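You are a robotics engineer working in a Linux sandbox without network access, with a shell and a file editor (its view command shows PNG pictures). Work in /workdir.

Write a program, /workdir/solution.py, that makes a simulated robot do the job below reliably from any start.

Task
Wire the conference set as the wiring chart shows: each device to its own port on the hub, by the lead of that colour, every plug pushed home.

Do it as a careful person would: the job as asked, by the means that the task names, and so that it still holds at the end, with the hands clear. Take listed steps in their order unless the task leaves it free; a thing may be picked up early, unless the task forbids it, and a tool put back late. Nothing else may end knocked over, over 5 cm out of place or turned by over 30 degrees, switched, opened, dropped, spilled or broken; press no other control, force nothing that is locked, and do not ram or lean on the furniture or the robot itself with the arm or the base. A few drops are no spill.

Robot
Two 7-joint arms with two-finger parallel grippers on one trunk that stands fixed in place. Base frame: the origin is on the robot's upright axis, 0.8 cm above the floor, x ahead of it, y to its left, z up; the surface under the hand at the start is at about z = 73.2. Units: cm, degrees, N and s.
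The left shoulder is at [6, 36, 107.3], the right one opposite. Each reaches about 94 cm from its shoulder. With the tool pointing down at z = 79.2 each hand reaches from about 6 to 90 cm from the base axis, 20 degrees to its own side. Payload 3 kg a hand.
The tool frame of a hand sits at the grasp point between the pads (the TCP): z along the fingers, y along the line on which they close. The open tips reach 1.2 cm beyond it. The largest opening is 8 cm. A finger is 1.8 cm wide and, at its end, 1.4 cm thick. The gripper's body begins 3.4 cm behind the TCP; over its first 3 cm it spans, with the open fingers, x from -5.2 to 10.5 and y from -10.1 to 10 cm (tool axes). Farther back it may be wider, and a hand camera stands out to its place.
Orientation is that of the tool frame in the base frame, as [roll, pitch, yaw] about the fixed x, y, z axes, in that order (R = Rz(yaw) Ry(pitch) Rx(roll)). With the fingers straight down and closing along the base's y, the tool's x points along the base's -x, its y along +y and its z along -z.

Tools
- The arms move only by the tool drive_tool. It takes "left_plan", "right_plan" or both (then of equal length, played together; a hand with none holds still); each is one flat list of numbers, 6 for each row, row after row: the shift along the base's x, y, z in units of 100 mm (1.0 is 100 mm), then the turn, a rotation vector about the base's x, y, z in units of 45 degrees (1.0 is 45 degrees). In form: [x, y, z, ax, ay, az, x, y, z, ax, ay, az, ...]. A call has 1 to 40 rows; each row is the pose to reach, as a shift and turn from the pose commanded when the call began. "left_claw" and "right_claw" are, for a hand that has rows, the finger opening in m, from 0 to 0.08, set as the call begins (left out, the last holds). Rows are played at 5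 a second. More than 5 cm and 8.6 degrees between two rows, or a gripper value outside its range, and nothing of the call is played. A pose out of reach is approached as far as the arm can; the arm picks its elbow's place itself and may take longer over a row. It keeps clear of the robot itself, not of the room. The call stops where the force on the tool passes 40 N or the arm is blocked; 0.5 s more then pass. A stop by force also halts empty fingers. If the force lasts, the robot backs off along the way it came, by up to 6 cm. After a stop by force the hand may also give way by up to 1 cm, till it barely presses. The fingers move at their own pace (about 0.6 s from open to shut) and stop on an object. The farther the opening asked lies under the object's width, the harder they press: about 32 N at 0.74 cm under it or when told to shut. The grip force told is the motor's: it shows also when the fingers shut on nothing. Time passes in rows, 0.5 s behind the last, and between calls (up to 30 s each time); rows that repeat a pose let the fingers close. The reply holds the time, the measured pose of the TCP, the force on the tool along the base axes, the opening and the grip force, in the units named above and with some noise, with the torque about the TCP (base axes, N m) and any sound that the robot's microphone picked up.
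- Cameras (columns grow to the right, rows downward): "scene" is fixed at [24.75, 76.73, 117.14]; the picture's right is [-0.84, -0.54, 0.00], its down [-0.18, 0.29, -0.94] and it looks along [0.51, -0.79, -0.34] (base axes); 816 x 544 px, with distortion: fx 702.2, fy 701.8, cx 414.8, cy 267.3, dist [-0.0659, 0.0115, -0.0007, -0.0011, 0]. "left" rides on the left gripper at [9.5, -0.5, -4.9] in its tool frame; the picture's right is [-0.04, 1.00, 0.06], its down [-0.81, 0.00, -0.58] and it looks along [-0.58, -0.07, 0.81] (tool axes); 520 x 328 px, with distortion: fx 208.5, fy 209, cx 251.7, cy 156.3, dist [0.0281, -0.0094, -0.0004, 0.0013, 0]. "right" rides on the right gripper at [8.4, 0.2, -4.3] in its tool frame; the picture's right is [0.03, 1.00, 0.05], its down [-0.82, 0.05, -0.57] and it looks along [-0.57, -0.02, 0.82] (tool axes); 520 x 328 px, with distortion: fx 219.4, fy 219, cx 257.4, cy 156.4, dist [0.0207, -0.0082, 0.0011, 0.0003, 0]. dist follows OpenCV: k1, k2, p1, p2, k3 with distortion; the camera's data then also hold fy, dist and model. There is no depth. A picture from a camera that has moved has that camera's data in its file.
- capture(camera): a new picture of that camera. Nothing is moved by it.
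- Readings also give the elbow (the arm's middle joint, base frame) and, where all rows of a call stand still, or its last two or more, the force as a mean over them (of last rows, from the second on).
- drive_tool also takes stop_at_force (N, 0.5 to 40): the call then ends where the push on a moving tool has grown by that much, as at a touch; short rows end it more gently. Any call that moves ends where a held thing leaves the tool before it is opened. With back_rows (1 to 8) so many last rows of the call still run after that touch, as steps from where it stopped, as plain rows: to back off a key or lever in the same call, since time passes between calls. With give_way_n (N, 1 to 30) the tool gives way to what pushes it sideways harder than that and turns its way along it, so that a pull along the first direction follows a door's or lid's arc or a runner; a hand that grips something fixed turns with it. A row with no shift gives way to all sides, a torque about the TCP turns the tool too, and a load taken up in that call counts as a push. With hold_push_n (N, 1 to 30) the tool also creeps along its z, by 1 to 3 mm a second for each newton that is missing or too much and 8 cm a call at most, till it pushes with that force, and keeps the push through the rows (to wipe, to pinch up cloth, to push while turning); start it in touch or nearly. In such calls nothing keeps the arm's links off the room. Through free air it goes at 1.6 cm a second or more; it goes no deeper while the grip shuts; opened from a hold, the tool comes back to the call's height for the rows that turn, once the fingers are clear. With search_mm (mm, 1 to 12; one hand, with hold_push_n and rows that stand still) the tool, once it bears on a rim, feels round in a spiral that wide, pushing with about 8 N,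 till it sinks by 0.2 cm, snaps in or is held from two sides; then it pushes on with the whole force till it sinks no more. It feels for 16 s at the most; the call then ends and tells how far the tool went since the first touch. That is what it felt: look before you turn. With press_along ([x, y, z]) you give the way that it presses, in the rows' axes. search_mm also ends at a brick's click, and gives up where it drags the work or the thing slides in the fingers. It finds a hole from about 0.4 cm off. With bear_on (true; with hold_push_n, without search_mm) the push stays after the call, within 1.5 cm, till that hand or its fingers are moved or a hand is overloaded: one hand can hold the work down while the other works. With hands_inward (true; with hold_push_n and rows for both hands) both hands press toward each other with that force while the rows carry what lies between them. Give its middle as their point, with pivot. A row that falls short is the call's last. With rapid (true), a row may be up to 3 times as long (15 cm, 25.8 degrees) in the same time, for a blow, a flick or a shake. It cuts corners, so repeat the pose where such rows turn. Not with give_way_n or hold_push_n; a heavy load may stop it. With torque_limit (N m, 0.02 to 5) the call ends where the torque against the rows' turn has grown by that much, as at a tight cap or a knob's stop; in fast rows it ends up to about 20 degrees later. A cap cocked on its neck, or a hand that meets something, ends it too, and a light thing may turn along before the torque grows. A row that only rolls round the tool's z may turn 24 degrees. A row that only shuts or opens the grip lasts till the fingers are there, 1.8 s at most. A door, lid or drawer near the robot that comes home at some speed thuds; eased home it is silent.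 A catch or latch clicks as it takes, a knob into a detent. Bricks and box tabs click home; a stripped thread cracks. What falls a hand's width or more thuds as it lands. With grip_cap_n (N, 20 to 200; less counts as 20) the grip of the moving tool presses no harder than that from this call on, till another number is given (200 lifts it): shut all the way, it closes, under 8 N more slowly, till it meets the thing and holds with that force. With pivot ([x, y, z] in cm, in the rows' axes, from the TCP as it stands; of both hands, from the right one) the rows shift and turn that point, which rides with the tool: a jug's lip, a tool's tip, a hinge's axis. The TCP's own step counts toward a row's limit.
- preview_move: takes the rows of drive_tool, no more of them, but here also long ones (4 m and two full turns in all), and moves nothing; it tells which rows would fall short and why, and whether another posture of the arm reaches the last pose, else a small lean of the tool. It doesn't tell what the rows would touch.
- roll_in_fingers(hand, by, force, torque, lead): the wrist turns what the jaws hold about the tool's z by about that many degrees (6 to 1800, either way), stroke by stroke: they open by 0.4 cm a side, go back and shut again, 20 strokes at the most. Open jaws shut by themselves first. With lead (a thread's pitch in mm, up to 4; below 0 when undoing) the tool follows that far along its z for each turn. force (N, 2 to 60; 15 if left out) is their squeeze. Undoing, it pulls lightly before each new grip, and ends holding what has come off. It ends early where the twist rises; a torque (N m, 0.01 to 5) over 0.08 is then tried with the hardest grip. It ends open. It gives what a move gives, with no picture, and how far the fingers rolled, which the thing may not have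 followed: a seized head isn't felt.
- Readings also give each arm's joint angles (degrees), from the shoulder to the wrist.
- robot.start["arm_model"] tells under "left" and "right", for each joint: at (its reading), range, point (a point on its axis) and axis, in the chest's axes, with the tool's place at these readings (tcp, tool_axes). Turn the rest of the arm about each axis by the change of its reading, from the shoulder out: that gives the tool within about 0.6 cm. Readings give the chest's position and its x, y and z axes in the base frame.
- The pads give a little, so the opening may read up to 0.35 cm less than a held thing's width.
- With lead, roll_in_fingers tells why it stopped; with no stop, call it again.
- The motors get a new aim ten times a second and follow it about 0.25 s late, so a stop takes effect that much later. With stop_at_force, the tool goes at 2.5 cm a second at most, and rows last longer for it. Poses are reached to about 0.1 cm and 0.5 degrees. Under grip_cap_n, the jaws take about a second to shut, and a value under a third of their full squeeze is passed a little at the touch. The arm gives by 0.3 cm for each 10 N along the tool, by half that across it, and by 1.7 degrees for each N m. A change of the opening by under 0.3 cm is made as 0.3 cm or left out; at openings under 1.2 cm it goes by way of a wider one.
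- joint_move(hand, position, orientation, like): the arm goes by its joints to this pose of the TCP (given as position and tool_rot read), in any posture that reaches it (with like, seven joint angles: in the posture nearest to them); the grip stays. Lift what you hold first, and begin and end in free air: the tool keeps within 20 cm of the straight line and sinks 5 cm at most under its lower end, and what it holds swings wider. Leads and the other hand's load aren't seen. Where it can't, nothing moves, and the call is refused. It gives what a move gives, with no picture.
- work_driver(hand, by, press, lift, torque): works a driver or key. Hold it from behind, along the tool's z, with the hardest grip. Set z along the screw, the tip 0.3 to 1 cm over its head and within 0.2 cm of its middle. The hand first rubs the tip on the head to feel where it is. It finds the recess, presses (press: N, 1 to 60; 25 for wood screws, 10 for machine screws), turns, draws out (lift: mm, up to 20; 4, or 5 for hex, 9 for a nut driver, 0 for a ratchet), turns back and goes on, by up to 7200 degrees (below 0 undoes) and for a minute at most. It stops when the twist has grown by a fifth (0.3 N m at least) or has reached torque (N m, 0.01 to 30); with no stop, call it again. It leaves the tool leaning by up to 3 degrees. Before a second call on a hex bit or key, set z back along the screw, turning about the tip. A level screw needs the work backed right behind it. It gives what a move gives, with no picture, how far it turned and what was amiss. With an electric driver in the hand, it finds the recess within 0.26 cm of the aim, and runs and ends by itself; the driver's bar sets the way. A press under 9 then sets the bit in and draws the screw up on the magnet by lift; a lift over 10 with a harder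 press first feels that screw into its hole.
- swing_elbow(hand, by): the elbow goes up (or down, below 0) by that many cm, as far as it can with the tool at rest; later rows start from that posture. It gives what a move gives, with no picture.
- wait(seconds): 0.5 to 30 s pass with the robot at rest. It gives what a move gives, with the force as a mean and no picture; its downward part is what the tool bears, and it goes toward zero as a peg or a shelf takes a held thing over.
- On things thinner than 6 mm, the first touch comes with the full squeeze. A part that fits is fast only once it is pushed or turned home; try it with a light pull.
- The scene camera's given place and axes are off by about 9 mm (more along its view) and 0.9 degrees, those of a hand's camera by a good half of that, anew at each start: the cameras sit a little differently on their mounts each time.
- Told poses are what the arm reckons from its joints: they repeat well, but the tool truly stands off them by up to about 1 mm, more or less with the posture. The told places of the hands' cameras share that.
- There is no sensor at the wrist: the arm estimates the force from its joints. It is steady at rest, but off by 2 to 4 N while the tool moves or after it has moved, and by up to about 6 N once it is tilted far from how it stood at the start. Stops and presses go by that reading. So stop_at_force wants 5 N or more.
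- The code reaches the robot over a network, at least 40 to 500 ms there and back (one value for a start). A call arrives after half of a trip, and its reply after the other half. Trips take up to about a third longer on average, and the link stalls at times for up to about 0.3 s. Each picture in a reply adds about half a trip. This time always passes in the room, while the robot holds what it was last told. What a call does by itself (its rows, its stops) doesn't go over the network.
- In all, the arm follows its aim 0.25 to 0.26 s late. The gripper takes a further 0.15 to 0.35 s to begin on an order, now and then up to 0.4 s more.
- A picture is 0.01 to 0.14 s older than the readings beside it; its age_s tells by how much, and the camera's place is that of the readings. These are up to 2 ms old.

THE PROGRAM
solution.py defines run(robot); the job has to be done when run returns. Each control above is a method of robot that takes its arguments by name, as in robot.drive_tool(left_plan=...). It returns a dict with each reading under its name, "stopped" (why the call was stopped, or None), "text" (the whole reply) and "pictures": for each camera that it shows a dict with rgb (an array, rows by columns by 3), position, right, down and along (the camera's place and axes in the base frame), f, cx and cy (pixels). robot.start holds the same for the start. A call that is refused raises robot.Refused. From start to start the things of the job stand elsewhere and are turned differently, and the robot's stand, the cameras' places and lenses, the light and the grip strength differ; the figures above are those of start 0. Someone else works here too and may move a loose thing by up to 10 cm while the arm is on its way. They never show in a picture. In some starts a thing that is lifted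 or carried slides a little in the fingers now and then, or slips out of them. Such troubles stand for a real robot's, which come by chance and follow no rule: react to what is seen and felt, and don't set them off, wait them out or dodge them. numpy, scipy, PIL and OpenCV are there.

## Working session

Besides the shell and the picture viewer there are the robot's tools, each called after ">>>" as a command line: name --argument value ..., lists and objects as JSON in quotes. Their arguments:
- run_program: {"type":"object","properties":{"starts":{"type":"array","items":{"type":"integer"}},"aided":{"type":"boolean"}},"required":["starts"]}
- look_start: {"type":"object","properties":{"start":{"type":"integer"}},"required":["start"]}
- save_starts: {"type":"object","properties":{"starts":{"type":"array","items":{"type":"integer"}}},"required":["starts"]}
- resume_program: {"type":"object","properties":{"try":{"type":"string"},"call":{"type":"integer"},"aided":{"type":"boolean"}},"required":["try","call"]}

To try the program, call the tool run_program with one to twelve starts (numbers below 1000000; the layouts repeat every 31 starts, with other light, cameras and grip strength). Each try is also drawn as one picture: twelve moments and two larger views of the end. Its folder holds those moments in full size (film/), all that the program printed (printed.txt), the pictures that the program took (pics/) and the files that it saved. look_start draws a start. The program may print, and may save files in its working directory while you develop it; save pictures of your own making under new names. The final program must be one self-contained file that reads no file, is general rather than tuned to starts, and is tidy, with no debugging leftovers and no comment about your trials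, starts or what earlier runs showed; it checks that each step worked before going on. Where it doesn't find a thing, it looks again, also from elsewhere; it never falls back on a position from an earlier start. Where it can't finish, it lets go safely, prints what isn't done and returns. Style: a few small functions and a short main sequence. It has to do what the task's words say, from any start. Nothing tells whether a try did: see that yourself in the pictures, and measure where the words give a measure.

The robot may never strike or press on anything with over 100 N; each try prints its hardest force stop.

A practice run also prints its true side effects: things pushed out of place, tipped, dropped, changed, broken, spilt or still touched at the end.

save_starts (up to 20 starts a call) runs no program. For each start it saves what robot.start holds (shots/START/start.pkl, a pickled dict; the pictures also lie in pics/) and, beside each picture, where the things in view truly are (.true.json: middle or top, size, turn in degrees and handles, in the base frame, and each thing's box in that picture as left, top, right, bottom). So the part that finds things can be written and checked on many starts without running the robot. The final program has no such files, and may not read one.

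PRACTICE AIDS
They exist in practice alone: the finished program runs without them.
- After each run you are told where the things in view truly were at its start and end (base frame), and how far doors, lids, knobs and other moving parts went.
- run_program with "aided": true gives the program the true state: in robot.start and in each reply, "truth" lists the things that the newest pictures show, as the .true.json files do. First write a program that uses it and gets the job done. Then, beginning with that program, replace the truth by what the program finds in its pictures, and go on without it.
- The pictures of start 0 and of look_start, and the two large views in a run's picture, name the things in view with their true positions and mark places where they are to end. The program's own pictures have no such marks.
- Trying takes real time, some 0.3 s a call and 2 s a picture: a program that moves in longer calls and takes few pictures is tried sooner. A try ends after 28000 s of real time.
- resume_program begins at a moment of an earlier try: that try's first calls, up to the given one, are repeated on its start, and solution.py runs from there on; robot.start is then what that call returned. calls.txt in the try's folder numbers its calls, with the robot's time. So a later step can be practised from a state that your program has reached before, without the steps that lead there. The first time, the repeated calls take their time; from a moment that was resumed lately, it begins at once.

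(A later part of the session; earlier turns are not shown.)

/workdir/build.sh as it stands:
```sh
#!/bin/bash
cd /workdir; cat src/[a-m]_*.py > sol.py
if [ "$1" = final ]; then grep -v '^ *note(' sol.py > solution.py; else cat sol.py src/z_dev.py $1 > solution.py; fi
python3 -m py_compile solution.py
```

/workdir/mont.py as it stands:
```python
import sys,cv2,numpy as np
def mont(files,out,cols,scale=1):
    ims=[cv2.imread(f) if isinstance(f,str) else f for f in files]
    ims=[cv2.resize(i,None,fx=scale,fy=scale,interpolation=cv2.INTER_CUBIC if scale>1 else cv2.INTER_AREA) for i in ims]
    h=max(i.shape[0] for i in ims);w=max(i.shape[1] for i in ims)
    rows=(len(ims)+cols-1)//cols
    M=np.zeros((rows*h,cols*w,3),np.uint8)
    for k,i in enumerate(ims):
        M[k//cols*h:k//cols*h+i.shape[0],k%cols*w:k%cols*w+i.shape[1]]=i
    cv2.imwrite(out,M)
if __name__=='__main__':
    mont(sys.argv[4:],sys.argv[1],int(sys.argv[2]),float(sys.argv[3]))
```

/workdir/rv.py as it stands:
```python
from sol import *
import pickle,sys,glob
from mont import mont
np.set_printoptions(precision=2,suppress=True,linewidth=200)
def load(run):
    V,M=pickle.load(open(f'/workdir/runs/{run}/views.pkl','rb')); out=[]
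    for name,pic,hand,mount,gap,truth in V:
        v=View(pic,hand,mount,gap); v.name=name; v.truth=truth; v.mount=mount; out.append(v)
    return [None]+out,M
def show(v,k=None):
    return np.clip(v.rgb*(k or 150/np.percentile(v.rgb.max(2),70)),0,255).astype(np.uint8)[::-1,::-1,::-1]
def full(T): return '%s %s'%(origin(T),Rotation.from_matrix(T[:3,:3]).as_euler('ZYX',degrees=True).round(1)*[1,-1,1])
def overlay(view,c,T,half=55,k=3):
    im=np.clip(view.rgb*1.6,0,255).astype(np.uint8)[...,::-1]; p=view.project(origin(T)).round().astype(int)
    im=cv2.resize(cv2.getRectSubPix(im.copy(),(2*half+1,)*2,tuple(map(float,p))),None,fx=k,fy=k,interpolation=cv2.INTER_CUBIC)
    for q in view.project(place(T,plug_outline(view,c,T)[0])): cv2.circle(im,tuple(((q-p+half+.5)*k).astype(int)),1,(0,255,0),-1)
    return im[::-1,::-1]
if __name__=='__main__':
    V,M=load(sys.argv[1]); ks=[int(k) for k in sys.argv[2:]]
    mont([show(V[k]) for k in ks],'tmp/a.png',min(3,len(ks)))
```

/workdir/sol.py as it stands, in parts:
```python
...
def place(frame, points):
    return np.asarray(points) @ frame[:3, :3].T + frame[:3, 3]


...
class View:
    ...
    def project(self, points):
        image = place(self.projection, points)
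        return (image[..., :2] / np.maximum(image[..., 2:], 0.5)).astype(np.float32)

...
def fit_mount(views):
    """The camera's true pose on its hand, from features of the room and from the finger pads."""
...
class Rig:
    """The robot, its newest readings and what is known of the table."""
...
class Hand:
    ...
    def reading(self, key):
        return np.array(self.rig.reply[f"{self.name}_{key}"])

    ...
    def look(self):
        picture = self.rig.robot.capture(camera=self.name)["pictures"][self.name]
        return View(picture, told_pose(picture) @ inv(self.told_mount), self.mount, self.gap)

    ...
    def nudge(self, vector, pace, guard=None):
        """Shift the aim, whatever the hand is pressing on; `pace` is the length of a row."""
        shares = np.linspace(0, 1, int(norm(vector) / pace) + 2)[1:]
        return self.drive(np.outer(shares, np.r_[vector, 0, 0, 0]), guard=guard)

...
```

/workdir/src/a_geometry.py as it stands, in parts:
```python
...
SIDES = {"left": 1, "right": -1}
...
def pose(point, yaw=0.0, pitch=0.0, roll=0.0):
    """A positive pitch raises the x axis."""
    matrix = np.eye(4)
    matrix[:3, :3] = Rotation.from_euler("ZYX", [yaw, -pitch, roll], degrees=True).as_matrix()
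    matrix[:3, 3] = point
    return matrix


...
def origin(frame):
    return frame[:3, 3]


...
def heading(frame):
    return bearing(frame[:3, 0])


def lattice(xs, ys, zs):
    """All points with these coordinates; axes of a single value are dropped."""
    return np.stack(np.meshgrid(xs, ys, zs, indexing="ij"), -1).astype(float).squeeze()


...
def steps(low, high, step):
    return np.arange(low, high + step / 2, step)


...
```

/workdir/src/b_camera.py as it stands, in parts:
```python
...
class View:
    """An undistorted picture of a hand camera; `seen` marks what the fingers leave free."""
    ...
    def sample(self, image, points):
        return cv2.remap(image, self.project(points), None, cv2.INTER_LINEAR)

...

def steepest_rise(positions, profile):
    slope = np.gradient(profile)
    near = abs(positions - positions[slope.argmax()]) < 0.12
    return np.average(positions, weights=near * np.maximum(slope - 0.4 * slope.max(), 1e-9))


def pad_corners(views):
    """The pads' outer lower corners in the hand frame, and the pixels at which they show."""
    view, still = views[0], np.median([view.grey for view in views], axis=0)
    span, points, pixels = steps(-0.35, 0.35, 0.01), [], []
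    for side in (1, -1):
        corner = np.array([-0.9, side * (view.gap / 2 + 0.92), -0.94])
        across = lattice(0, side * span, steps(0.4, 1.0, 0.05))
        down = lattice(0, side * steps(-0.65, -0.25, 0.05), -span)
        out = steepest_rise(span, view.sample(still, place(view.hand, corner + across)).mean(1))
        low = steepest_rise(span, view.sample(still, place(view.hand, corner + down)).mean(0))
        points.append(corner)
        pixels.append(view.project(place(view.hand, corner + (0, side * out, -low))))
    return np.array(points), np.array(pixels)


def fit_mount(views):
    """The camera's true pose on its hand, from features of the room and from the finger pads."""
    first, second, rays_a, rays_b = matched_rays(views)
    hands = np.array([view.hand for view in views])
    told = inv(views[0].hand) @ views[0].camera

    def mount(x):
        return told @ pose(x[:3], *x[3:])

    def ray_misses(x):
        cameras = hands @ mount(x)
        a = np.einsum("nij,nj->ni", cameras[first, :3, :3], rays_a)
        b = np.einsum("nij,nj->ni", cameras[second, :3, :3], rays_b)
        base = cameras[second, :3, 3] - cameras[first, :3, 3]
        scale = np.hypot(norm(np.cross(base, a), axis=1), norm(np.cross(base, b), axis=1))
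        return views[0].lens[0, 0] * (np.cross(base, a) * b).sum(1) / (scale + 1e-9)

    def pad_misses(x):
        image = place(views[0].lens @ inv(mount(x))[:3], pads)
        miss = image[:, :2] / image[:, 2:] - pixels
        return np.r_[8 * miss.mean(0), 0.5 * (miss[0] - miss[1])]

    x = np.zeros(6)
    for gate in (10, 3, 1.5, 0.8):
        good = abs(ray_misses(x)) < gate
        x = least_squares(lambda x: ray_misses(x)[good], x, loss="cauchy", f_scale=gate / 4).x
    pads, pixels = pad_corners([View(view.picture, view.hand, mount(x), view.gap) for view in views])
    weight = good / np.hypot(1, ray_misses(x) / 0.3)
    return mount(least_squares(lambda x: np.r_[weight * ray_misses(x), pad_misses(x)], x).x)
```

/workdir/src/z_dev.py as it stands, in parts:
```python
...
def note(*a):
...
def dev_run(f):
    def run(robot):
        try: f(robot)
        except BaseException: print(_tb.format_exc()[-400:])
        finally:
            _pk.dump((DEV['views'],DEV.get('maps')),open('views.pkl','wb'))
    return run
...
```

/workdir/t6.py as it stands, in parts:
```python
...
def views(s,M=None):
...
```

View /workdir/tmp/a.png

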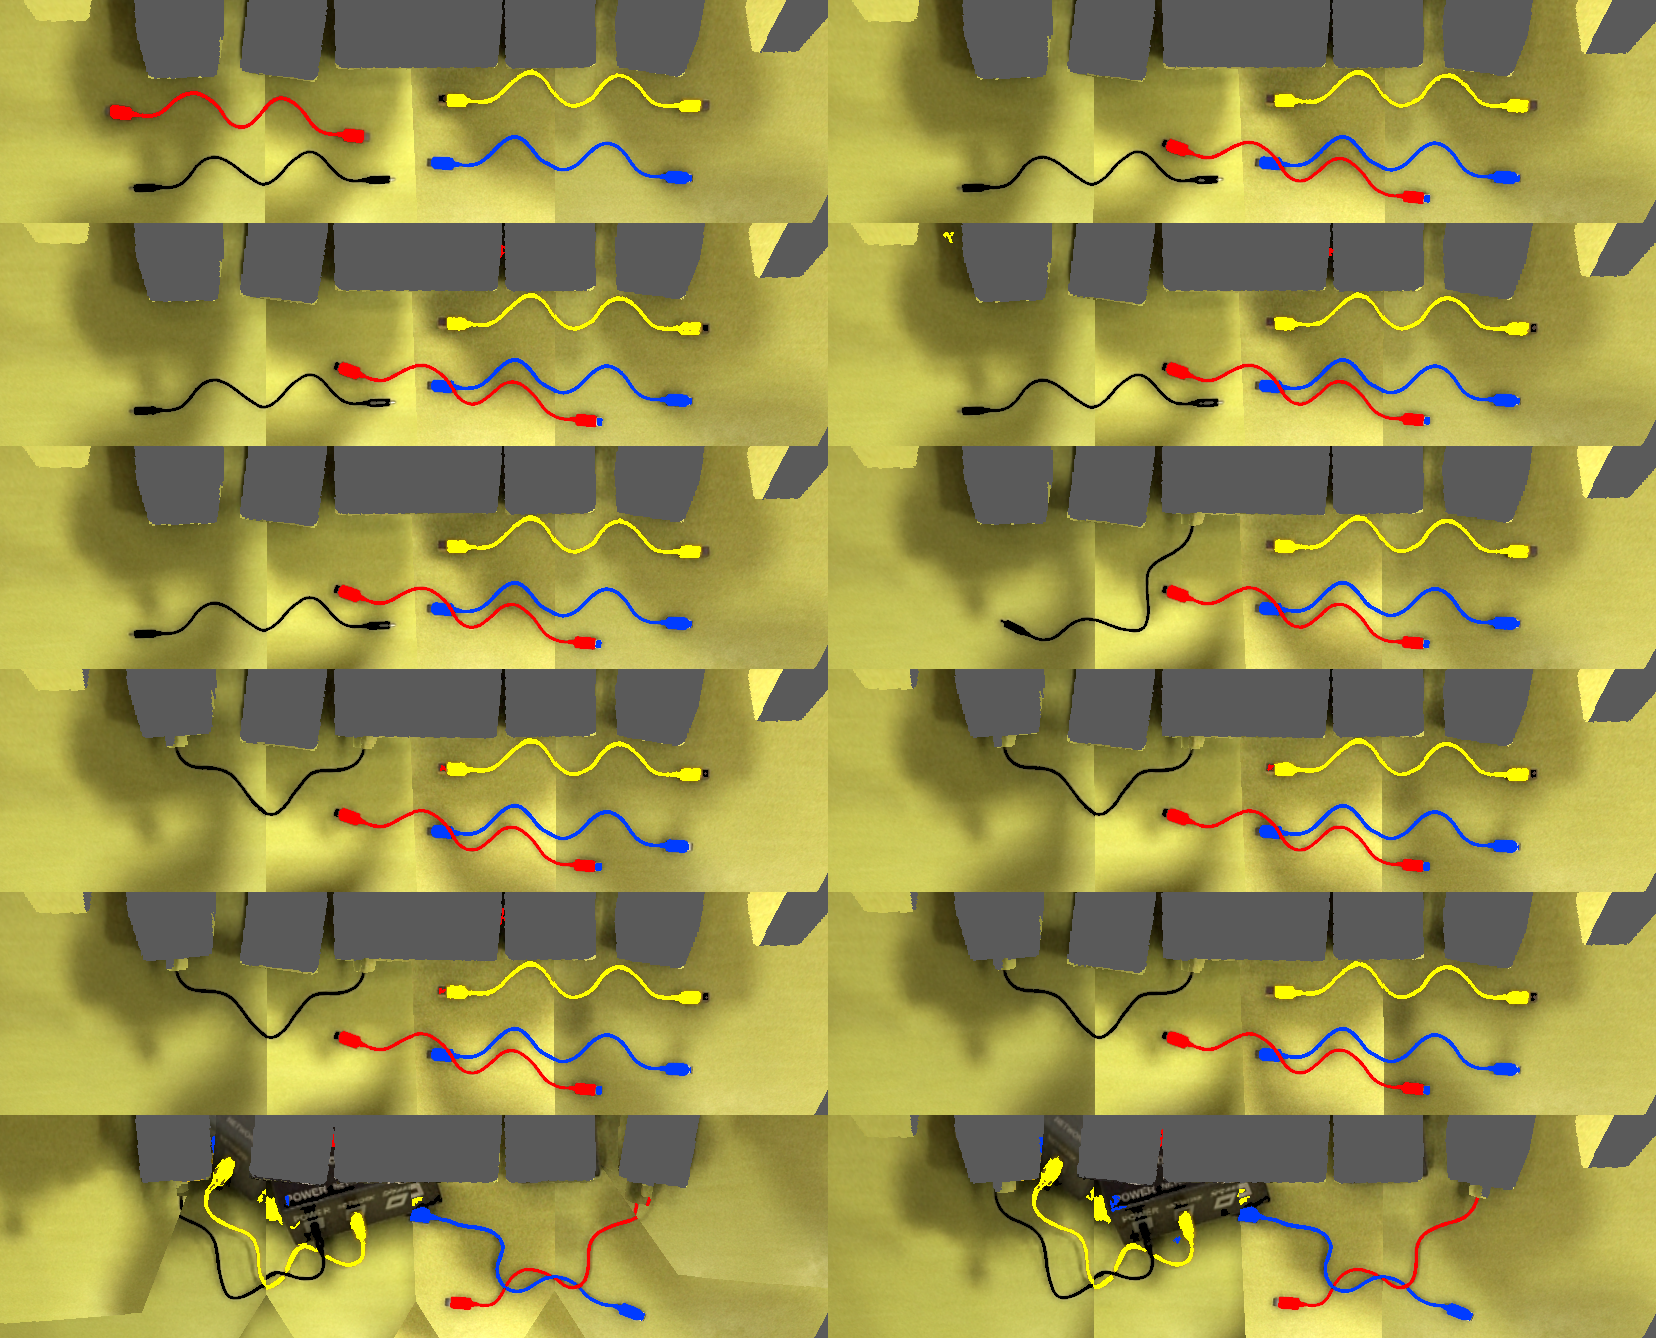

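```bash
cd /workdir && grep -v "seated\| map \|sank and bears again, or is held from two sides; the commanded pose is now the measured one <" runs/011_start14/log.txt | sed 's/the commanded pose.*//; s/ERR.*//' | awk '$1>815' | cut -c1-250 | head -52
```

```text
 817 #100 hover yellow <14.39 4.61 0.57|-74.7 -0.7 1.6> 0.88 right True [-4.52 -0.74 -0.03] 
 825 #100 grip 0.31 [13.45  8.85  1.44] [-0.9 -0.9  0.9]
 856 #104 loose yel [13  5] -51 yel [10 40] 73 blu [10 -4] 87 blu [  7 -39] -93 red [ 9 12] 67 red [  5 -25] -85
 866 #105 hover yellow <13.59 5.21 0.62|-52.7 -1.7 0.3> 0.92 right False [-0.   -0.   -0.83] 
 874 #105 grip 1.44 [13.5   5.37  1.48] [-1.6 -0.4  4.4]
 881 #107 port hub <25.04 -0.36 0.06|-0.3 -0.0 0.0> 0.64 0.94 
 881 #107 held yellow  <0.14 -0.05 -0.92|-0.0 -11.4 0.4> 0.79 1.44 
 891 #107 search <-0.07 -0.01 0.01|-0.6 -0.9 0.1> ['the right tool went since the first touch: [0.58, -0.12, -0.04]', 'stopped in row 5 (right hand): it sank and bears again, or is held from two sides; 
 895 #107 more <0.08 -0.02 -0.03|-0.8 -1.2 -0.1> False [-3.2 -2.9  3. ]
 903 #109 port hub <24.37 0.02 0.31|-4.3 -0.0 0.0> 0.15 0.00 
 903 #109 SETBACK the hub box is not where it was
 924 #110 EVENT [] stopped in row 3 (right hand): the force on the tool passed its limit at 53 N (the readings are from after the stop); 
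 924 #110 SETBACK the right hand met something
 941 #114 loose yel [11 30] 75 yel [15  5] -43 blu [  7 -39] -93 red [ 9 12] 67 red [  5 -25] -85
 963 #119 loose yel [11 30] 75 yel [15  5] -43 blu [  7 -39] -93 red [  5 -25] -85 red [ 9 12] 67
 972 #119 EVENT [] stopped in row 20 (right hand): the force on the tool passed its limit at 45 N (the readings are from after the stop); 
 972 #119 SETBACK the right hand met something
 989 #123 loose bla [12 -1] 56 yel [11 30] 75 yel [15  5] -44 blu [  7 -39] -93 red [  5 -25] -86 red [ 9 12] 66
1011 #128 loose bla [12 -1] 56 yel [11 30] 75 yel [15  5] -44 blu [  7 -39] -93 red [  5 -25] -86 red [ 9 12] 66
1019 #128 EVENT [] stopped in row 19 (right hand): the force on the tool passed its limit at 42 N (the readings are from after the stop); 
1019 #128 SETBACK the right hand met something
1036 #132 loose bla [12 -1] 55 yel [11 30] 75 yel [16  5] -43 blu [  7 -39] -93 red [ 9 12] 66 red [  5 -25] -86
1058 #137 loose bla [12 -1] 55 yel [11 30] 75 yel [16  5] -43 blu [  7 -39] -93 red [  5 -25] -86 red [ 9 12] 66
1067 #137 EVENT [] stopped in row 19 (right hand): the force on the tool passed its limit at 41 N (the readings are from after the stop); 
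1067 #137 SETBACK the right hand met something
1084 #141 loose bla [13  0] 55 yel [11 30] 75 yel [16  5] -44 blu [  7 -39] -93 red [  5 -25] -86 red [ 9 12] 66
1106 #146 loose bla [13  0] 55 yel [11 30] 75 yel [16  5] -44 blu [  7 -39] -93 red [ 9 12] 66 red [  5 -25] -86
1106 #146 relocate yellow <10.77 29.68 0.65|75.3 -0.1 -0.2> to <7.50 35.50 0.65|75.3 -0.0 0.0>
1117 #147 hover yellow <11.00 30.01 0.62|74.0 -0.6 -0.3> 0.81 left True [ 8.73 10.52 -1.89] 
1125 #147 grip 0.00 [12.53 15.91  1.85] [ 0.5 -0.5  2.4]
1125 #147 SETBACK the yellow lead was not gripped as planned
1147 #151 loose yel [11 30] 75 yel [16  5] -44 blu [  7 -39] -93 red [  5 -25] -86 red [ 9 12] 67
1169 #156 loose yel [11 30] 75 yel [16  5] -44 blu [  7 -39] -93 red [  5 -25] -86 red [ 9 12] 67
1169 #156 relocate yellow <10.80 29.59 0.65|74.6 -0.1 -0.2> to <7.50 35.50 0.65|74.6 -0.0 0.0>
1176 #157 hover yellow <11.06 30.01 0.61|73.8 -1.9 -0.3> 0.85 left True [ 8.62 10.6  -1.87] 
1184 #157 grip 0.27 [12.4  15.91  1.58] [0.2 1.8 2. ]
1213 #161 loose bla [13  0] 55 yel [10 35] 59 yel [15  5] -43 blu [  7 -39] -93 red [ 5 11] 87 red [  5 -25] -86
1235 #166 loose bla [13  0] 55 yel [10 35] 59 yel [15  5] -43 blu [  7 -39] -93 red [ 5 11] 87 red [  5 -25] -86
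1242 #167 hover yellow <10.27 35.58 0.61|59.3 -1.9 -0.2> 0.93 left False [-0.    0.   -0.83] 
1250 #167 grip 1.44 [10.13 35.3   1.49] [ 0.3 -0.4  4.2]
1258 #169 port network <23.55 20.28 0.10|-7.0 -0.0 0.0> 0.90 0.94 
1258 #169 held yellow  <0.09 0.01 -0.78|0.0 -15.3 0.0> 0.93 1.44 
1270 #169 search <1.75 -1.20 0.10|4.6 -4.4 0.4> ['the left tool went since the first touch: [2.07, -2.01, 0.12]', 'heard: snap', 'stops so far: 4, the hardest at 53 N', 'stopped in row 5 (left hand): it sank and bears again, or is held from two sides
1291 #173 loose bla [12 -1] 55 yel [15  5] -39 blu [  7 -39] -93 red [ 5 11] 87 red [  5 -25] -85
1313 #178 loose bla [12 -1] 55 yel [15  5] -39 blu [  7 -39] -93 red [ 5 11] 87 red [  5 -25] -85
1313 #178 relocate red <4.58 -24.59 0.54|-85.5 -0.0 0.3> to <13.50 -45.50 0.54|-85.5 -0.0 0.0>
1325 #179 hover red <4.58 -24.86 0.51|-85.9 -1.2 -0.1> 0.91 right False [-0.03  0.   -0.93] 
1333 #179 grip 1.60 [  4.58 -24.65   1.49] [-3.  -1.5  1.4]
1365 #183 loose bla [12 -1] 55 yel [16  5] -41 blu [  7 -39] -93 red [ 14 -45] -82 red [  8 -11] 93
1386 #188 loose bla [12 -1] 55 yel [16  5] -41 blu [  7 -39] -93 red [  8 -11] 93 red [ 13 -45] -84
1386 #188 relocate red <7.68 -10.74 0.55|92.6 0.1 -0.2> to <4.50 -11.00 0.55|92.6 -0.0 0.0>
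1398 #189 hover red <7.83 -11.09 0.48|92.1 1.5 -1.3> 0.76 left True [-4.04  0.77 -0.19] 
```

```bash
cd /workdir && grep -h "#107 \(port\|held\|search\|more\|EVENT\)" runs/011_start14/log.txt | cut -c1-330; grep -n "88[0-9]\.\|89[0-9]\." runs/011_start14/calls.txt | head -12 | cut -c1-200;  grep -h "port \|held \|search\|more\|SETB" runs/011_start{1,3}/log.txt | sed "s/'stopped.*//; s/the .* tool went since the first//" | cut -c1-150
```

```text
 881 #107 port hub <25.04 -0.36 0.06|-0.3 -0.0 0.0> 0.64 0.94 ERR <0.01 0.03 0.05|-0.3 -0.0 0.0>
 881 #107 held yellow  <0.14 -0.05 -0.92|-0.0 -11.4 0.4> 0.79 1.44 ERR <0.32 -0.04 -0.06|-0.1 4.4 -0.1>
 891 #107 EVENT [] stopped in row 5 (right hand): it sank and bears again, or is held from two sides; the commanded pose is now the measured one <23.18 2.40 4.36|-0.8 10.5 -0.3>
 891 #107 search <-0.07 -0.01 0.01|-0.6 -0.9 0.1> ['the right tool went since the first touch: [0.58, -0.12, -0.04]', 'stopped in row 5 (right hand): it sank and bears again, or is held from two sides; the commanded pose is now the measured one']
 895 #107 more <0.08 -0.02 -0.03|-0.8 -1.2 -0.1> False [-3.2 -2.9  3. ]
425:425 881.1 s drive_tool
426:426 881.4 s capture
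427:427 884.1 s drive_tool
428:428 885.9 s drive_tool
429:429 891.4 s drive_tool
430:430 894.6 s drive_tool
431:431 897.4 s drive_tool
432:432 898.6 s drive_tool
889:889 1882.5 s drive_tool
890:890 1886.3 s drive_tool
891:891 1887.5 s drive_tool
892:892 1887.7 s capture
 231 #38 port hub <24.73 -0.51 -0.02|-0.5 -0.0 0.0> 0.75 0.96 ERR <-0.37 0.22 0.15|-1.0 -0.0 0.0>
 231 #38 held black  <0.01 0.03 -0.93|-0.1 -26.1 -0.1> 0.40 1.05 ERR <-0.15 0.07 0.04|-0.1 -10.4 -0.4>
 241 #38 EVENT [] stopped in row 5 (left hand): it sank and bears again, or is held from two sides; the commanded pose is now the measured one <23.32 
 241 #38 search <0.17 -0.20 -0.02|0.2 -2.9 0.4> [' touch: [0.95, 0.0, -0.04]', 'heard: snap', 
 288 #45 port power <23.75 32.21 -0.02|0.4 -0.0 0.0> 0.86 0.94 ERR <-0.26 0.20 0.05|-1.1 -0.0 0.0>
 288 #45 held black  <0.11 0.06 -0.78|0.0 -18.7 0.0> 0.37 1.07 ERR <-0.01 0.00 0.19|0.4 -2.8 -0.0>
 299 #45 EVENT [] stopped in row 5 (left hand): it sank and bears again, or is held from two sides; the commanded pose is now the measured one <23.92 
 299 #45 search <1.75 -0.11 -0.11|-0.0 -7.3 -0.2> [' touch: [2.43, 0.32, -0.06]', 'heard: snap', 
 401 #57 port hub <24.79 -0.49 -0.02|-1.0 -0.0 0.0> 0.66 0.97 ERR <-0.31 0.23 0.15|-1.5 -0.0 0.0>
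 401 #57 held yellow  <-0.12 0.32 -0.78|-0.7 -13.1 -0.1> 0.79 1.43 ERR <-0.28 0.37 0.10|-0.7 3.3 0.1>
 410 #57 EVENT [] stopped in row 5 (left hand): it sank and bears again, or is held from two sides; the commanded pose is now the measured one <23.28 
 410 #57 search <-0.01 0.06 0.10|0.4 -1.3 0.5> [' touch: [0.93, 0.07, 0.03]', 'heard: snap', 
 457 #64 port network <24.00 18.97 -0.00|-5.6 -0.0 0.0> 0.91 0.97 ERR <-0.38 0.18 0.07|-1.1 -0.0 0.0>
 457 #64 held yellow  <0.07 0.31 -0.80|-0.8 -17.0 -0.5> 0.89 1.43 ERR <-0.27 0.32 0.09|-0.9 -1.2 -0.4>
 467 #64 EVENT [] stopped in row 5 (left hand): it sank and bears again, or is held from two sides; the commanded pose is now the measured one <23.03 
 467 #64 search <0.87 -0.80 0.00|2.2 -3.4 -0.1> [' touch: [1.76, -0.83, 0.07]', 'heard: snap', 
 511 #71 port hub <24.78 -0.74 -0.02|-1.0 -0.0 0.0> 0.56 0.00 ERR <-0.32 -0.02 0.15|-1.5 -0.0 0.0>
 511 #71 SETBACK the hub box is not where it was
 580 #80 port hub <25.04 -0.71 -0.13|0.7 -0.0 0.0> 0.58 0.95 ERR <-0.07 0.02 0.04|0.2 -0.0 0.0>
 580 #80 held red  <0.03 -0.00 -1.07|-0.1 -12.9 -0.1> 0.63 1.60 ERR <0.00 0.02 0.00|-0.1 3.0 0.0>
 589 #80 EVENT [] stopped in row 5 (right hand): it sank and bears again, or is held from two sides; the commanded pose is now the measured one <23.45
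 589 #80 search <0.04 0.04 0.05|-0.4 -2.4 -0.7> [' touch: [0.75, 0.09, 0.03]', 'heard: snap', 
 635 #87 port camera <25.20 -34.15 -0.14|1.1 -0.0 0.0> 0.87 0.95 ERR <-0.02 -0.00 0.03|0.6 -0.0 0.0>
 635 #87 held red  <0.11 0.00 -1.01|0.1 -14.3 -0.0> 0.85 1.60 ERR <-0.05 -0.01 0.04|0.2 1.9 -0.4>
 644 #87 EVENT [] stopped in row 5 (right hand): it sank and bears again, or is held from two sides; the commanded pose is now the measured one <23.48
 644 #87 search <0.09 0.04 0.07|-0.4 -2.5 0.2> [' touch: [0.82, 0.15, 0.07]', 'heard: snap', 
 732 #99 port hub <24.88 -0.52 -0.01|-0.8 -0.0 0.0> 0.54 0.96 ERR <-0.22 0.21 0.16|-1.3 -0.0 0.0>
 732 #99 held blue  <-0.12 0.31 -0.97|-0.6 -13.5 -0.4> 0.72 1.60 ERR <-0.14 0.24 0.10|-0.6 2.4 -0.1>
 745 #99 EVENT [] stopped in row 5 (left hand): it sank and bears again, or is held from two sides; the commanded pose is now the measured one <23.37 
 745 #99 search <0.07 0.06 0.11|0.9 -3.7 0.4> [' touch: [0.74, 0.11, 0.1]', 'heard: snap', 
 790 #106 port speaker <23.29 -21.00 -0.10|6.2 -0.0 0.0> 0.90 0.95 ERR <0.02 0.02 0.08|0.7 -0.0 0.0>
 790 #106 held blue  <0.05 -0.00 -0.98|-0.0 -14.8 0.1> 0.72 1.60 ERR <0.02 0.02 -0.01|0.3 1.3 -0.1>
 802 #106 EVENT [] stopped in row 5 (right hand): it sank and bears again, or is held from two sides; the commanded pose is now the measured one <23.4
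 802 #106 search <1.95 0.86 0.09|-1.0 -6.6 0.4> [' touch: [2.46, 1.42, 0.17]', 
 807 #106 more <2.48 0.89 -0.14|-1.5 -7.3 0.2> True [-2.4  1.3 -2.2]
 271 #48 port hub <24.90 0.07 0.01|0.3 -0.0 0.0> 0.76 0.96 ERR <0.06 -0.09 0.02|0.3 -0.0 0.0>
 271 #48 held black  <0.02 0.01 -0.85|-0.0 -16.2 0.1> 0.45 1.06 ERR <0.05 -0.03 0.00|0.1 -0.4 0.1>
 280 #48 EVENT [] stopped in row 5 (left hand): it sank and bears again, or is held from two sides; the commanded pose is now the measured one <23.16 
 280 #48 search <-0.04 -0.06 0.06|0.8 -2.7 0.5> [' touch: [0.8, -0.01, 0.13]', 'heard: snap', 
 321 #55 port power <21.54 31.31 -0.02|4.5 -0.0 0.0> 0.87 0.95 ERR <-0.02 -0.07 -0.01|-0.5 -0.0 0.0>
 321 #55 held black  <-0.02 -0.01 -0.91|0.1 -15.0 0.1> 0.82 1.06 ERR <0.15 -0.09 -0.02|0.2 0.6 0.2>
 332 #55 EVENT [] stopped in row 5 (left hand): it sank and bears again, or is held from two sides; the commanded pose is now the measured one <23.52 
 332 #55 search <3.63 0.95 -0.04|-1.0 -9.0 1.5> [' touch: [4.31, 1.14, 0.01]', 'heard: snap', 
 423 #67 port hub <24.82 0.11 0.02|-0.6 -0.0 0.0> 0.71 0.97 ERR <-0.03 -0.04 0.03|-0.6 -0.0 0.0>
 423 #67 held yellow  <0.04 0.00 -0.80|-0.2 -13.2 0.2> 0.80 1.42 ERR <0.01 -0.04 0.01|0.4 2.9 0.3>
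 431 #67 EVENT [] stopped in row 5 (left hand): it sank and bears again, or is held from two sides; the commanded pose is now the measured one <23.11 
 431 #67 search <-0.03 -0.04 0.07|0.3 -0.9 0.4> [' touch: [0.84, -0.08, 0.04]', 'heard: snap', 
 471 #74 port network <22.55 19.26 0.03|2.9 -0.0 0.0> 0.94 0.97 ERR <-0.02 -0.04 0.04|-0.1 -0.0 0.0>
 471 #74 held yellow  <-0.01 -0.01 -0.79|0.0 -15.7 -0.5> 0.87 1.42 ERR <0.04 0.03 0.00|-0.0 0.2 -0.3>
 480 #74 EVENT [] stopped in row 5 (left hand): it sank and bears again, or is held from two sides; the commanded pose is now the measured one <23.26 
 480 #74 search <2.41 0.57 0.02|-0.4 -2.7 0.2> [' touch: [3.19, 0.62, 0.1]', 'heard: snap', 
 561 #86 port hub <24.93 0.12 -0.02|-0.2 -0.0 0.0> 0.65 0.97 ERR <0.09 -0.04 -0.01|-0.2 -0.0 0.0>
 561 #86 held red  <-0.18 0.00 -0.83|-0.0 -17.5 -0.0> 0.79 1.60 ERR <-0.01 -0.07 -0.01|0.4 -1.5 -0.1>
 575 #86 EVENT [] stopped in row 5 (right hand): it sank and bears again, or is held from two sides; the commanded pose is now the measured one <23.31
 575 #86 search <-0.07 0.05 0.11|0.1 -3.9 -0.9> [' touch: [0.72, -0.02, 0.15]', 'heard: snap', 
 658 #98 port camera <22.85 -33.19 -0.00|1.2 -0.0 0.0> 0.91 0.97 ERR <0.04 0.04 0.01|0.2 -0.0 0.0>
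 658 #98 held red  <0.10 0.03 -0.94|-0.0 -16.0 0.2> 0.87 1.60 ERR <0.28 0.03 -0.03|0.4 -0.1 -0.0>
 670 #98 EVENT [] stopped in row 5 (right hand): it sank and bears again, or is held from two sides; the commanded pose is now the measured one <23.19
 670 #98 search <2.16 0.24 0.04|0.5 -3.3 0.5> [' touch: [2.76, 0.17, 0.12]', 'heard: snap', 
 712 #105 port hub <24.94 0.11 -0.02|0.1 -0.0 0.0> 0.58 0.97 ERR <0.10 -0.05 -0.01|0.1 -0.0 0.0>
 712 #105 held blue  <-0.12 0.00 -0.89|-0.1 -15.5 -0.0> 0.73 1.60 ERR <0.01 -0.07 0.05|-0.4 0.8 0.2>
 720 #105 EVENT [] stopped in row 5 (right hand): it sank and bears again, or is held from two sides; the commanded pose is now the measured one <23.3
 720 #105 search <-0.05 0.05 0.09|-0.2 -2.2 -0.2> [' touch: [0.67, 0.0, 0.08]', 'heard: snap', 
 762 #112 port speaker <24.25 -20.72 0.01|3.6 -0.0 0.0> 0.93 0.98 ERR <0.08 -0.06 0.02|0.6 -0.0 0.0>
 762 #112 held blue  <0.07 -0.02 -0.92|0.1 -16.1 -0.0> 0.67 1.62 ERR <0.16 -0.05 0.02|-0.7 -0.2 -0.2>
 772 #112 EVENT [] stopped in row 5 (right hand): it sank and bears again, or is held from two sides; the commanded pose is now the measured one <23.1
 772 #112 search <0.74 0.67 0.00|-0.4 -2.9 0.4> [' touch: [1.34, 0.67, 0.08]', 'heard: snap', 
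```

```bash
cd /workdir && cat > t9.py <<'E'
from rv import *
import sol
ims=[]
for run in ('008_start1','009_start1','011_start1','008_start14','009_start14','010_start14','011_start14'):
    V,M=load(run)
    for a in (1,8):
        vs=V[a:a+7]; told=vs[0].mount
        m=[v.mount for v in V[15:] if v.name==vs[0].name][0]
        got={}
        pc=sol.pad_corners
        def spy(views):
            p,q=pc(views); got['ba']=inv(views[0].hand)@views[0].camera; got['d']=q-views[0].project(place(views[0].hand,p)); got['q']=q; got['v']=views; return p,q
        sol.pad_corners=spy; m=sol.fit_mount(vs); sol.pad_corners=pc
        print(run,vs[0].name,'BA',full(inv(told)@got['ba']),'final',full(inv(told)@m),'pad px',got['d'].ravel(),'gap',vs[0].gap,vs[3].gap,'ages',[round(v.picture.get('age_s',0),2) for v in vs][:3])
        if run=='011_start1':
            im=np.clip(np.median([v.rgb for v in vs],axis=0)*2,0,255).astype(np.uint8)[...,::-1]; im=cv2.resize(im,None,fx=4,fy=4,interpolation=cv2.INTER_CUBIC)
            for q in got['q']: cv2.circle(im,tuple(((q+.5)*4).astype(int)),3,(0,0,255),-1)
            ims.append(im[::-1,::-1][:600,600:1500])
mont(ims,'tmp/a.png',2)
E
python3 t9.py
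```

```text
008_start1 left BA [ 0.19 -0.27  0.54] [ 0.1  0.7 -0.2] final [ 0.09 -0.28  0.25] [ 0.1  0.6 -0.3] pad px [-3.74 -2.78  9.7  -4.14] gap 3.02 3.02 ages [0.04, 0.04, 0.02]
008_start1 right BA [-0.71  0.18  1.01] [ 0.4 -0.5  0.5] final [-0.65  0.17  1.04] [ 0.5 -0.5  0.5] pad px [-1.02  0.54 -1.14  0.64] gap 3.0 3.0 ages [0.05, 0.04, 0.03]
009_start1 left BA [-0.31 -0.16  0.47] [-0.  -0.1 -0. ] final [-0.32 -0.12  0.47] [-0.  -0.2  0. ] pad px [ 0.5  -0.75 -0.21 -1.09] gap 3.02 3.02 ages [0.04, 0.03, 0.02]
009_start1 right BA [-0.69  0.1   1.  ] [ 0.5 -0.5  0.4] final [-0.65  0.15  1.01] [ 0.5 -0.5  0.4] pad px [-0.48 -0.75 -1.   -0.79] gap 3.0 3.0 ages [0.04, 0.05, 0.05]
011_start1 left BA [ 0.22 -0.26  0.52] [ 0.2  0.7 -0.2] final [ 0.14 -0.31  0.19] [ 0.2  0.7 -0.3] pad px [-4.81 -2.21  9.68 -3.73] gap 3.02 3.02 ages [0.04, 0.03, 0.02]
011_start1 right BA [-0.76  0.17  0.98] [ 0.4 -0.6  0.4] final [-0.67  0.13  0.99] [ 0.4 -0.5  0.3] pad px [-1.57  0.79 -2.24  0.95] gap 3.0 3.0 ages [0.04, 0.04, 0.04]
008_start14 left BA [ 0.35 -0.32  0.34] [-0.5 -1.1  0.1] final [ 0.44 -0.29  0.26] [-0.4 -1.1  0. ] pad px [-1.58 -1.91 -1.64 -1.7 ] gap 3.04 3.04 ages [0.02, 0.01, 0.04]
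008_start14 right BA [0.78 0.24 0.35] [-0.3 -0.  -0.3] final [0.74 0.27 0.27] [-0.3 -0.  -0.3] pad px [ 1.32 -1.38  1.03 -1.76] gap 2.96 2.96 ages [0.02, 0.04, 0.03]
009_start14 left BA [ 0.26 -0.28  0.34] [-0.5 -1.2  0.1] final [ 0.45 -0.24  0.34] [-0.5 -1.   0.1] pad px [-3.03 -0.92 -3.22 -0.68] gap 3.04 3.04 ages [0.04, 0.03, 0.03]
009_start14 right BA [0.7  0.22 0.33] [-0.2 -0.1 -0.4] final [0.74 0.29 0.32] [-0.1 -0.1 -0.3] pad px [-0.5  -1.51 -1.2  -1.68] gap 2.96 2.96 ages [0.02, 0.01, 0.04]
010_start14 left BA [ 0.34 -0.23  0.34] [-0.4 -1.1  0.2] final [ 0.46 -0.24  0.32] [-0.4 -0.9  0.1] pad px [-1.94 -0.11 -1.92 -0.05] gap 3.04 3.04 ages [0.04, 0.04, 0.03]
010_start14 right BA [0.89 0.23 0.4 ] [-0.4  0.2 -0.4] final [0.76 0.2  0.18] [-0.4  0.1 -0.5] pad px [ 3.11 -1.92  3.21 -1.75] gap 2.96 2.96 ages [0.04, 0.03, 0.02]
011_start14 left BA [ 0.29 -0.11  0.28] [-0.1 -1.2  0.2] final [ 0.47 -0.21  0.36] [-0.2 -1.   0.2] pad px [-2.76  3.   -3.43  2.7 ] gap 3.04 3.04 ages [0.04, 0.04, 0.03]
011_start14 right BA [0.75 0.32 0.31] [-0.3 -0.1 -0.3] final [0.73 0.29 0.33] [-0.3 -0.1 -0.3] pad px [ 0.88  0.85 -0.    0.82] gap 2.96 2.96 ages [0.04, 0.03, 0.02]
```

View /workdir/tmp/a.png

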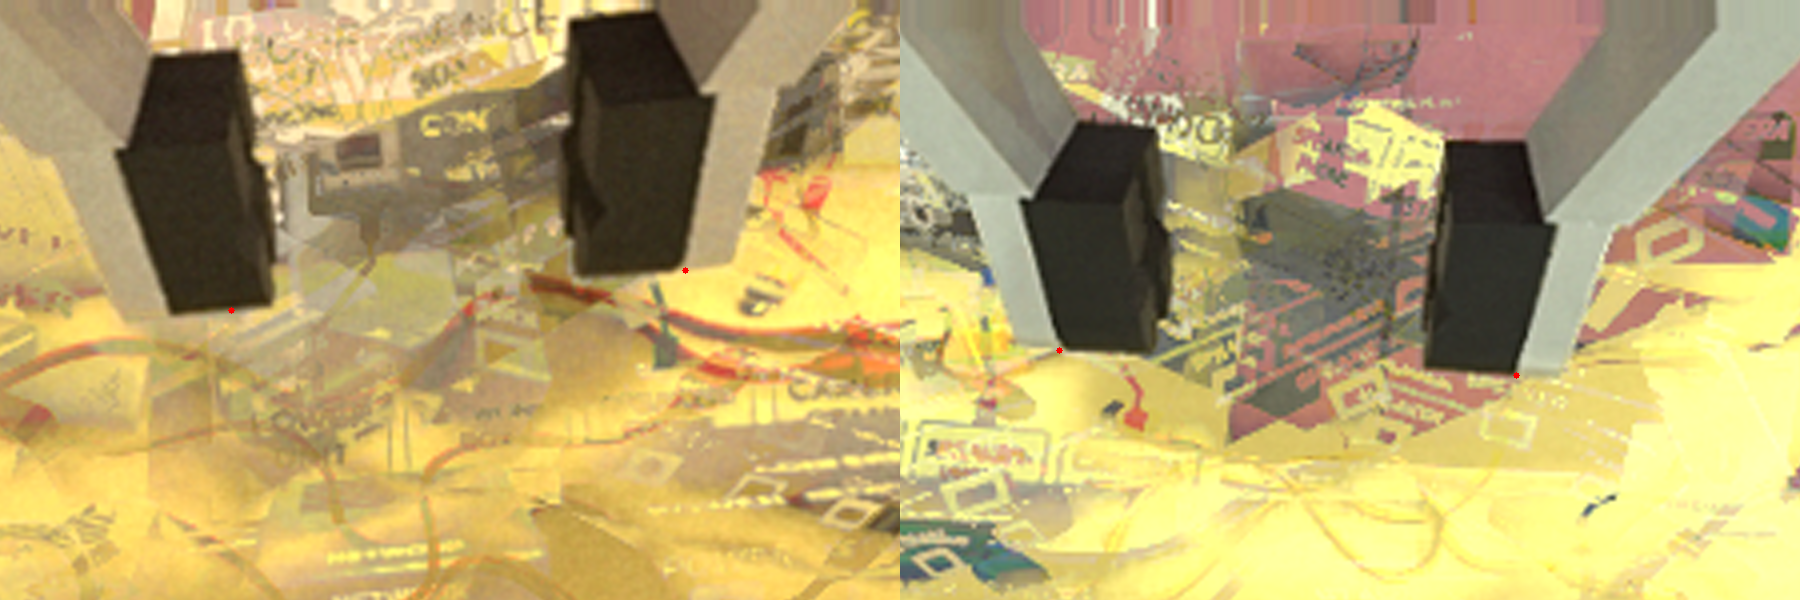

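```bash
cd /workdir && python3 - <<'E'
s=open('src/b_camera.py').read()
a=s.index("def steepest_rise"); b=s.index("def fit_mount")
s=s[:a]+'''def steepest_rise(positions, profile):
    slope = np.gradient(profile)
    near = abs(positions - positions[slope.argmax()]) < 0.12
    return np.average(positions, weights=near * np.maximum(slope - 0.4 * slope.max(), 1e-9))


def pad_corners(views):
    """The pads' outer lower corners in the hand frame, and the pixels at which they show."""
    view, still = views[0], np.median([view.grey for view in views], axis=0)
    wide, span, points, pixels = steps(-2.6, 2.6, 0.05), steps(-0.25, 0.25, 0.01), [], []
    pattern = np.pad(np.zeros((14, 28), np.float32), ((0, 7), (7, 0)), constant_values=1)
    for side in (1, -1):
        corner = np.array([-0.9, side * (view.gap / 2 + 0.92), -0.94])
        around = corner + lattice(0, side * wide, wide)[20:78, 27:99]
        match = cv2.matchTemplate(np.log(view.sample(still, place(view.hand, around)) + 5), pattern, cv2.TM_CCOEFF)
        rough = around[14:, 7:][np.unravel_index(match.argmax(), match.shape)]
        across = lattice(0, side * span, steps(0.4, 1.0, 0.05))
        down = lattice(0, side * steps(-0.65, -0.25, 0.05), -span)
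        out = steepest_rise(span, view.sample(still, place(view.hand, rough + across)).mean(1))
        low = steepest_rise(span, view.sample(still, place(view.hand, rough + down)).mean(0))
        points.append(corner)
        pixels.append(view.project(place(view.hand, rough + (0, side * out, -low))))
    return np.array(points), np.array(pixels)


'''+s[b:]
a=s.index("    x = np.zeros(6)")
s=s[:a]+'''    x = np.zeros(6)
    for tolerance in (4, 2, 1):
        x = least_squares(ray_misses, x, loss="cauchy", f_scale=tolerance).x
    pads, pixels = pad_corners([View(view.picture, view.hand, mount(x), view.gap) for view in views])
    for tolerance in (1.5, 1, 0.6, 0.6):
        weight = 1 / (1 + (ray_misses(x) / tolerance) ** 2)
        x = least_squares(lambda x: np.r_[weight * ray_misses(x), pad_misses(x)], x).x
    return mount(x)

'''
s=s.replace("np.r_[8 * miss.mean(0), 0.5 * (miss[0] - miss[1])]","np.r_[8 * miss.mean(0), 2 * (miss[0] - miss[1])]")
open('src/b_camera.py','w').write(s)
E
./build.sh; sed -i "s/,'gap',vs\[0\].gap.*$/)/" t9.py; python3 t9.py
```

```text
008_start1 left BA [ 0.2  -0.28  0.55] [ 0.2  0.7 -0.2] final [-0.32 -0.1   0.51] [ 0.1 -0.1 -0. ] pad px [10.05 -4.11 10.27 -4.44]
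008_start1 right BA [-0.78 -0.05  1.08] [ 0.7 -0.7  0.2] final [-0.64  0.16  1.02] [ 0.5 -0.4  0.4] pad px [-2.96 -4.33 -2.42 -4.95]
009_start1 left BA [ 0.33 -0.32  0.57] [ 0.1  0.8 -0.2] final [-0.34 -0.1   0.51] [-0.1 -0.2  0. ] pad px [13.17 -5.14 13.51 -5.18]
009_start1 right BA [-1.18 -0.27  1.11] [ 0.6 -1.3 -0.1] final [-0.65  0.14  1.03] [ 0.5 -0.6  0.3] pad px [-10.15  -8.22 -10.05  -9.29]
011_start1 left BA [ 0.22 -0.3   0.6 ] [ 0.2  0.7 -0.2] final [-0.31 -0.11  0.5 ] [ 0.  -0.1 -0. ] pad px [10.1  -5.05 11.1  -5.36]
011_start1 right BA [-0.77  0.    0.99] [ 0.7 -0.7  0.2] final [-0.64  0.15  1.02] [ 0.5 -0.5  0.4] pad px [-2.23 -2.3  -2.89 -2.98]
008_start14 left BA [ 0.48 -0.58  0.39] [-0.8 -0.9 -0.2] final [ 0.44 -0.23  0.34] [-0.5 -1.   0.1] pad px [ 1.12 -7.14  1.4  -6.52]
008_start14 right BA [1.3  0.2  0.39] [-0.3  0.8 -0.4] final [0.72 0.32 0.36] [-0.4 -0.  -0.3] pad px [11.32 -2.36 10.93 -2.17]
009_start14 left BA [ 0.43 -0.31  0.33] [-0.5 -1.   0.1] final [ 0.45 -0.23  0.34] [-0.4 -1.   0.1] pad px [-0.27 -1.4  -0.44 -1.22]
009_start14 right BA [0.93 0.05 0.47] [-0.3  0.3 -0.5] final [0.74 0.31 0.37] [-0.2 -0.  -0.3] pad px [ 3.54 -6.67  4.42 -6.22]
010_start14 left BA [ 0.39 -0.24  0.37] [-0.4 -1.   0.1] final [ 0.46 -0.23  0.34] [-0.4 -0.9  0.1] pad px [-1.47 -0.31 -1.2  -0.36]
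010_start14 right BA [0.88 0.18 0.43] [-0.4  0.2 -0.4] final [0.72 0.31 0.37] [-0.3 -0.1 -0.3] pad px [ 2.63 -3.3   3.19 -2.84]
011_start14 left BA [ 0.35 -0.12  0.33] [-0.1 -1.1  0.2] final [ 0.47 -0.22  0.33] [-0.3 -1.   0.2] pad px [-2.23  2.17 -2.28  1.77]
011_start14 right BA [0.95 0.26 0.37] [-0.3  0.3 -0.3] final [0.72 0.31 0.37] [-0.3 -0.1 -0.3] pad px [ 4.47 -1.06  4.18 -0.65]
```

```bash
cd /workdir && python3 - <<'E'
s=open('src/b_camera.py').read()
s=s.replace("wide, span, points, pixels = steps(-2.6, 2.6, 0.05), steps(-0.25, 0.25, 0.01), [], []","span, points, pixels = steps(-0.25, 0.25, 0.01), [], []")
s=s.replace("lattice(0, side * wide, wide)[20:78, 27:99]","lattice(0, side * steps(-1.6, 1.25, 0.05), steps(-1.25, 2.3, 0.05))").replace("in (4, 2, 1):","in (4, 1.5, 0.5):")
open('src/b_camera.py','w').write(s)
E
cat > x3.py <<'E'
def _x(robot):
    st=dict(robot.start); st['pictures']={h:robot.capture(camera=h)['pictures'][h] for h in SIDES}
    class R: pass
    r=R(); r.start=st; r.drive_tool=robot.drive_tool; r.capture=robot.capture; r.Refused=robot.Refused
    rig=Rig(r); hand=rig.hands[1]; P=pose(origin(hand.pose),heading(hand.pose)); ahead=P[:3,0]
    for k in range(14):
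        st=hand.nudge(.2*ahead,.08)
        note('in',inv(P)@hand.pose,-hand.reading('wrist_force')@P[:3,:3],hand.reading('torque')@P[:3,:3],st,'snap' in rig.reply['text'])
        if st or 'snap' in rig.reply['text']: break
    hand.look()
    print(open('log.txt').read())
run=dev_run(_x)
E
./build.sh x3.py
```

```text
(no output)
```

>>> resume_program --try "011_start14" --call 428 --aided true

```text
start 14: the program ran to its end; ended at 905 s after 16 calls; force stops 0; side effects: cs yellow lead b is still touched; picture: runs/012_start14/film.png
truly, at the start (base frame, cm): yellow lead middle [67.9, -32.6, 74.8]; yellow plug middle [69.9, -14.9, 75.2], turned -13.0 degrees; yellow plug middle [61.8, -49.2, 75.2], turned 167.0 degrees; black lead middle [65.8, 15.5, 74.8]; black plug middle [66.8, 33.1, 75.1], turned -10.0 degrees; black plug middle [60.8, -1.3, 75.1], turned 170.0 degrees; red lead middle [75.2, 17.1, 74.8]; red plug middle [78.5, 34.4, 75.1], turned -18.0 degrees; red plug middle [68.0, 1.1, 75.1], turned 162.0 degrees; blue lead middle [58.5, -28.6, 74.8]; blue plug middle [61.1, -11.2, 75.1], turned -15.0 degrees; blue plug middle [51.9, -44.8, 75.1], turned 165.0 degrees; power unit middle [88.4, 23.5, 77.6], turned -97.0 degrees; camera stand middle [74.1, -46.6, 81.7], turned -111.0 degrees; network box middle [85.2, 8.3, 77.6], turned -108.0 degrees; speakerphone middle [78.2, -31.2, 77.5], turned -102.0 degrees
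truly, at the end (base frame, cm): yellow lead middle [69.2, 5.0, 75.4]; yellow plug middle [69.6, 21.4, 75.2], turned -26.0 degrees; yellow plug middle [76.3, -7.5, 78.0], turned -103.0 degrees; black lead middle [73.6, 12.7, 76.5]; black plug middle [83.1, 25.0, 78.0], turned -99.0 degrees; black plug middle [77.3, -2.1, 77.9], turned -103.0 degrees; red lead middle [58.0, -12.7, 74.8]; red plug middle [63.5, 4.8, 75.1], turned -34.0 degrees; red plug middle [52.1, -30.0, 75.1], turned 172.0 degrees; blue lead middle [58.5, -28.6, 74.8]; blue plug middle [61.1, -11.2, 75.1], turned -15.0 degrees; blue plug middle [51.9, -44.8, 75.1], turned 165.0 degrees; conference hub middle [82.5, -11.6, 77.8], turned -102.0 degrees; network box middle [85.2, 8.3, 77.6], turned -108.0 degrees; speakerphone middle [78.2, -31.2, 77.5], turned -102.0 degrees; wiring chart middle [100.1, -27.0, 87.8], turned -96.0 degrees
 888 #0 in <0.29 -0.05 -0.01|-0.0 11.0 -0.4> [1.19 0.67 0.3 ] [ 0.09 -0.26  0.06] False False
 890 #0 in <0.38 -0.04 0.00|-0.0 11.0 -0.4> [ 1.38  0.71 -0.1 ] [-0.02 -0.34  0.  ] False False
 891 #0 in <0.63 -0.02 -0.01|-0.0 11.0 -0.4> [0.52 0.42 0.1 ] [ 0.04 -0.17 -0.02] False False
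 892 #0 in <0.79 -0.06 0.01|-0.1 11.0 -0.5> [4.47 2.5  0.1 ] [-0.06 -0.29 -0.1 ] False False
 894 #0 in <0.94 -0.08 0.03|-0.1 10.9 -0.5> [ 5.3   1.97 -0.3 ] [-0.08 -0.3  -0.14] False False
 895 #0 in <1.04 -0.08 0.01|-0.1 10.9 -0.5> [ 9.1   2.89 -1.1 ] [-0.08 -0.31 -0.08] False False
 896 #0 in <1.21 -0.10 0.01|-0.2 10.8 -0.5> [14.18  5.42 -1.9 ] [-0.1  -0.39 -0.15] False False
 898 #0 in <1.29 -0.09 0.00|-0.3 10.8 -0.5> [16.16  6.15 -2.2 ] [-0.07 -0.38 -0.14] False False
 899 #0 in <1.41 -0.07 -0.03|-0.3 10.8 -0.4> [19.65  6.6  -3.3 ] [ 0.02 -0.47 -0.16] False False
 901 #0 in <1.41 -0.07 -0.02|-0.3 10.6 -0.5> [26.45  9.71 -4.8 ] [-0.   -0.47 -0.19] False False
 902 #0 in <1.69 -0.09 -0.05|-0.1 11.0 -0.7> [23.    9.58 -4.9 ] [-0.04 -0.36 -0.14] False False
 903 #0 in <1.70 -0.08 -0.05|-0.1 10.9 -0.7> [30.44 11.59 -6.4 ] [-0.01 -0.43 -0.17] False False
 905 #0 in <1.85 -0.07 -0.06|-0.0 10.9 -0.7> [29.24 10.52 -6.5 ] [-0.02 -0.32 -0.06] False True
```

```bash
cd /workdir && python3 rv.py 011_start1 70 71 37 38 98 99; python3 mont.py tmp/b.png 2 1 runs/011_start3/map*.png
```

```text
(no output)
```

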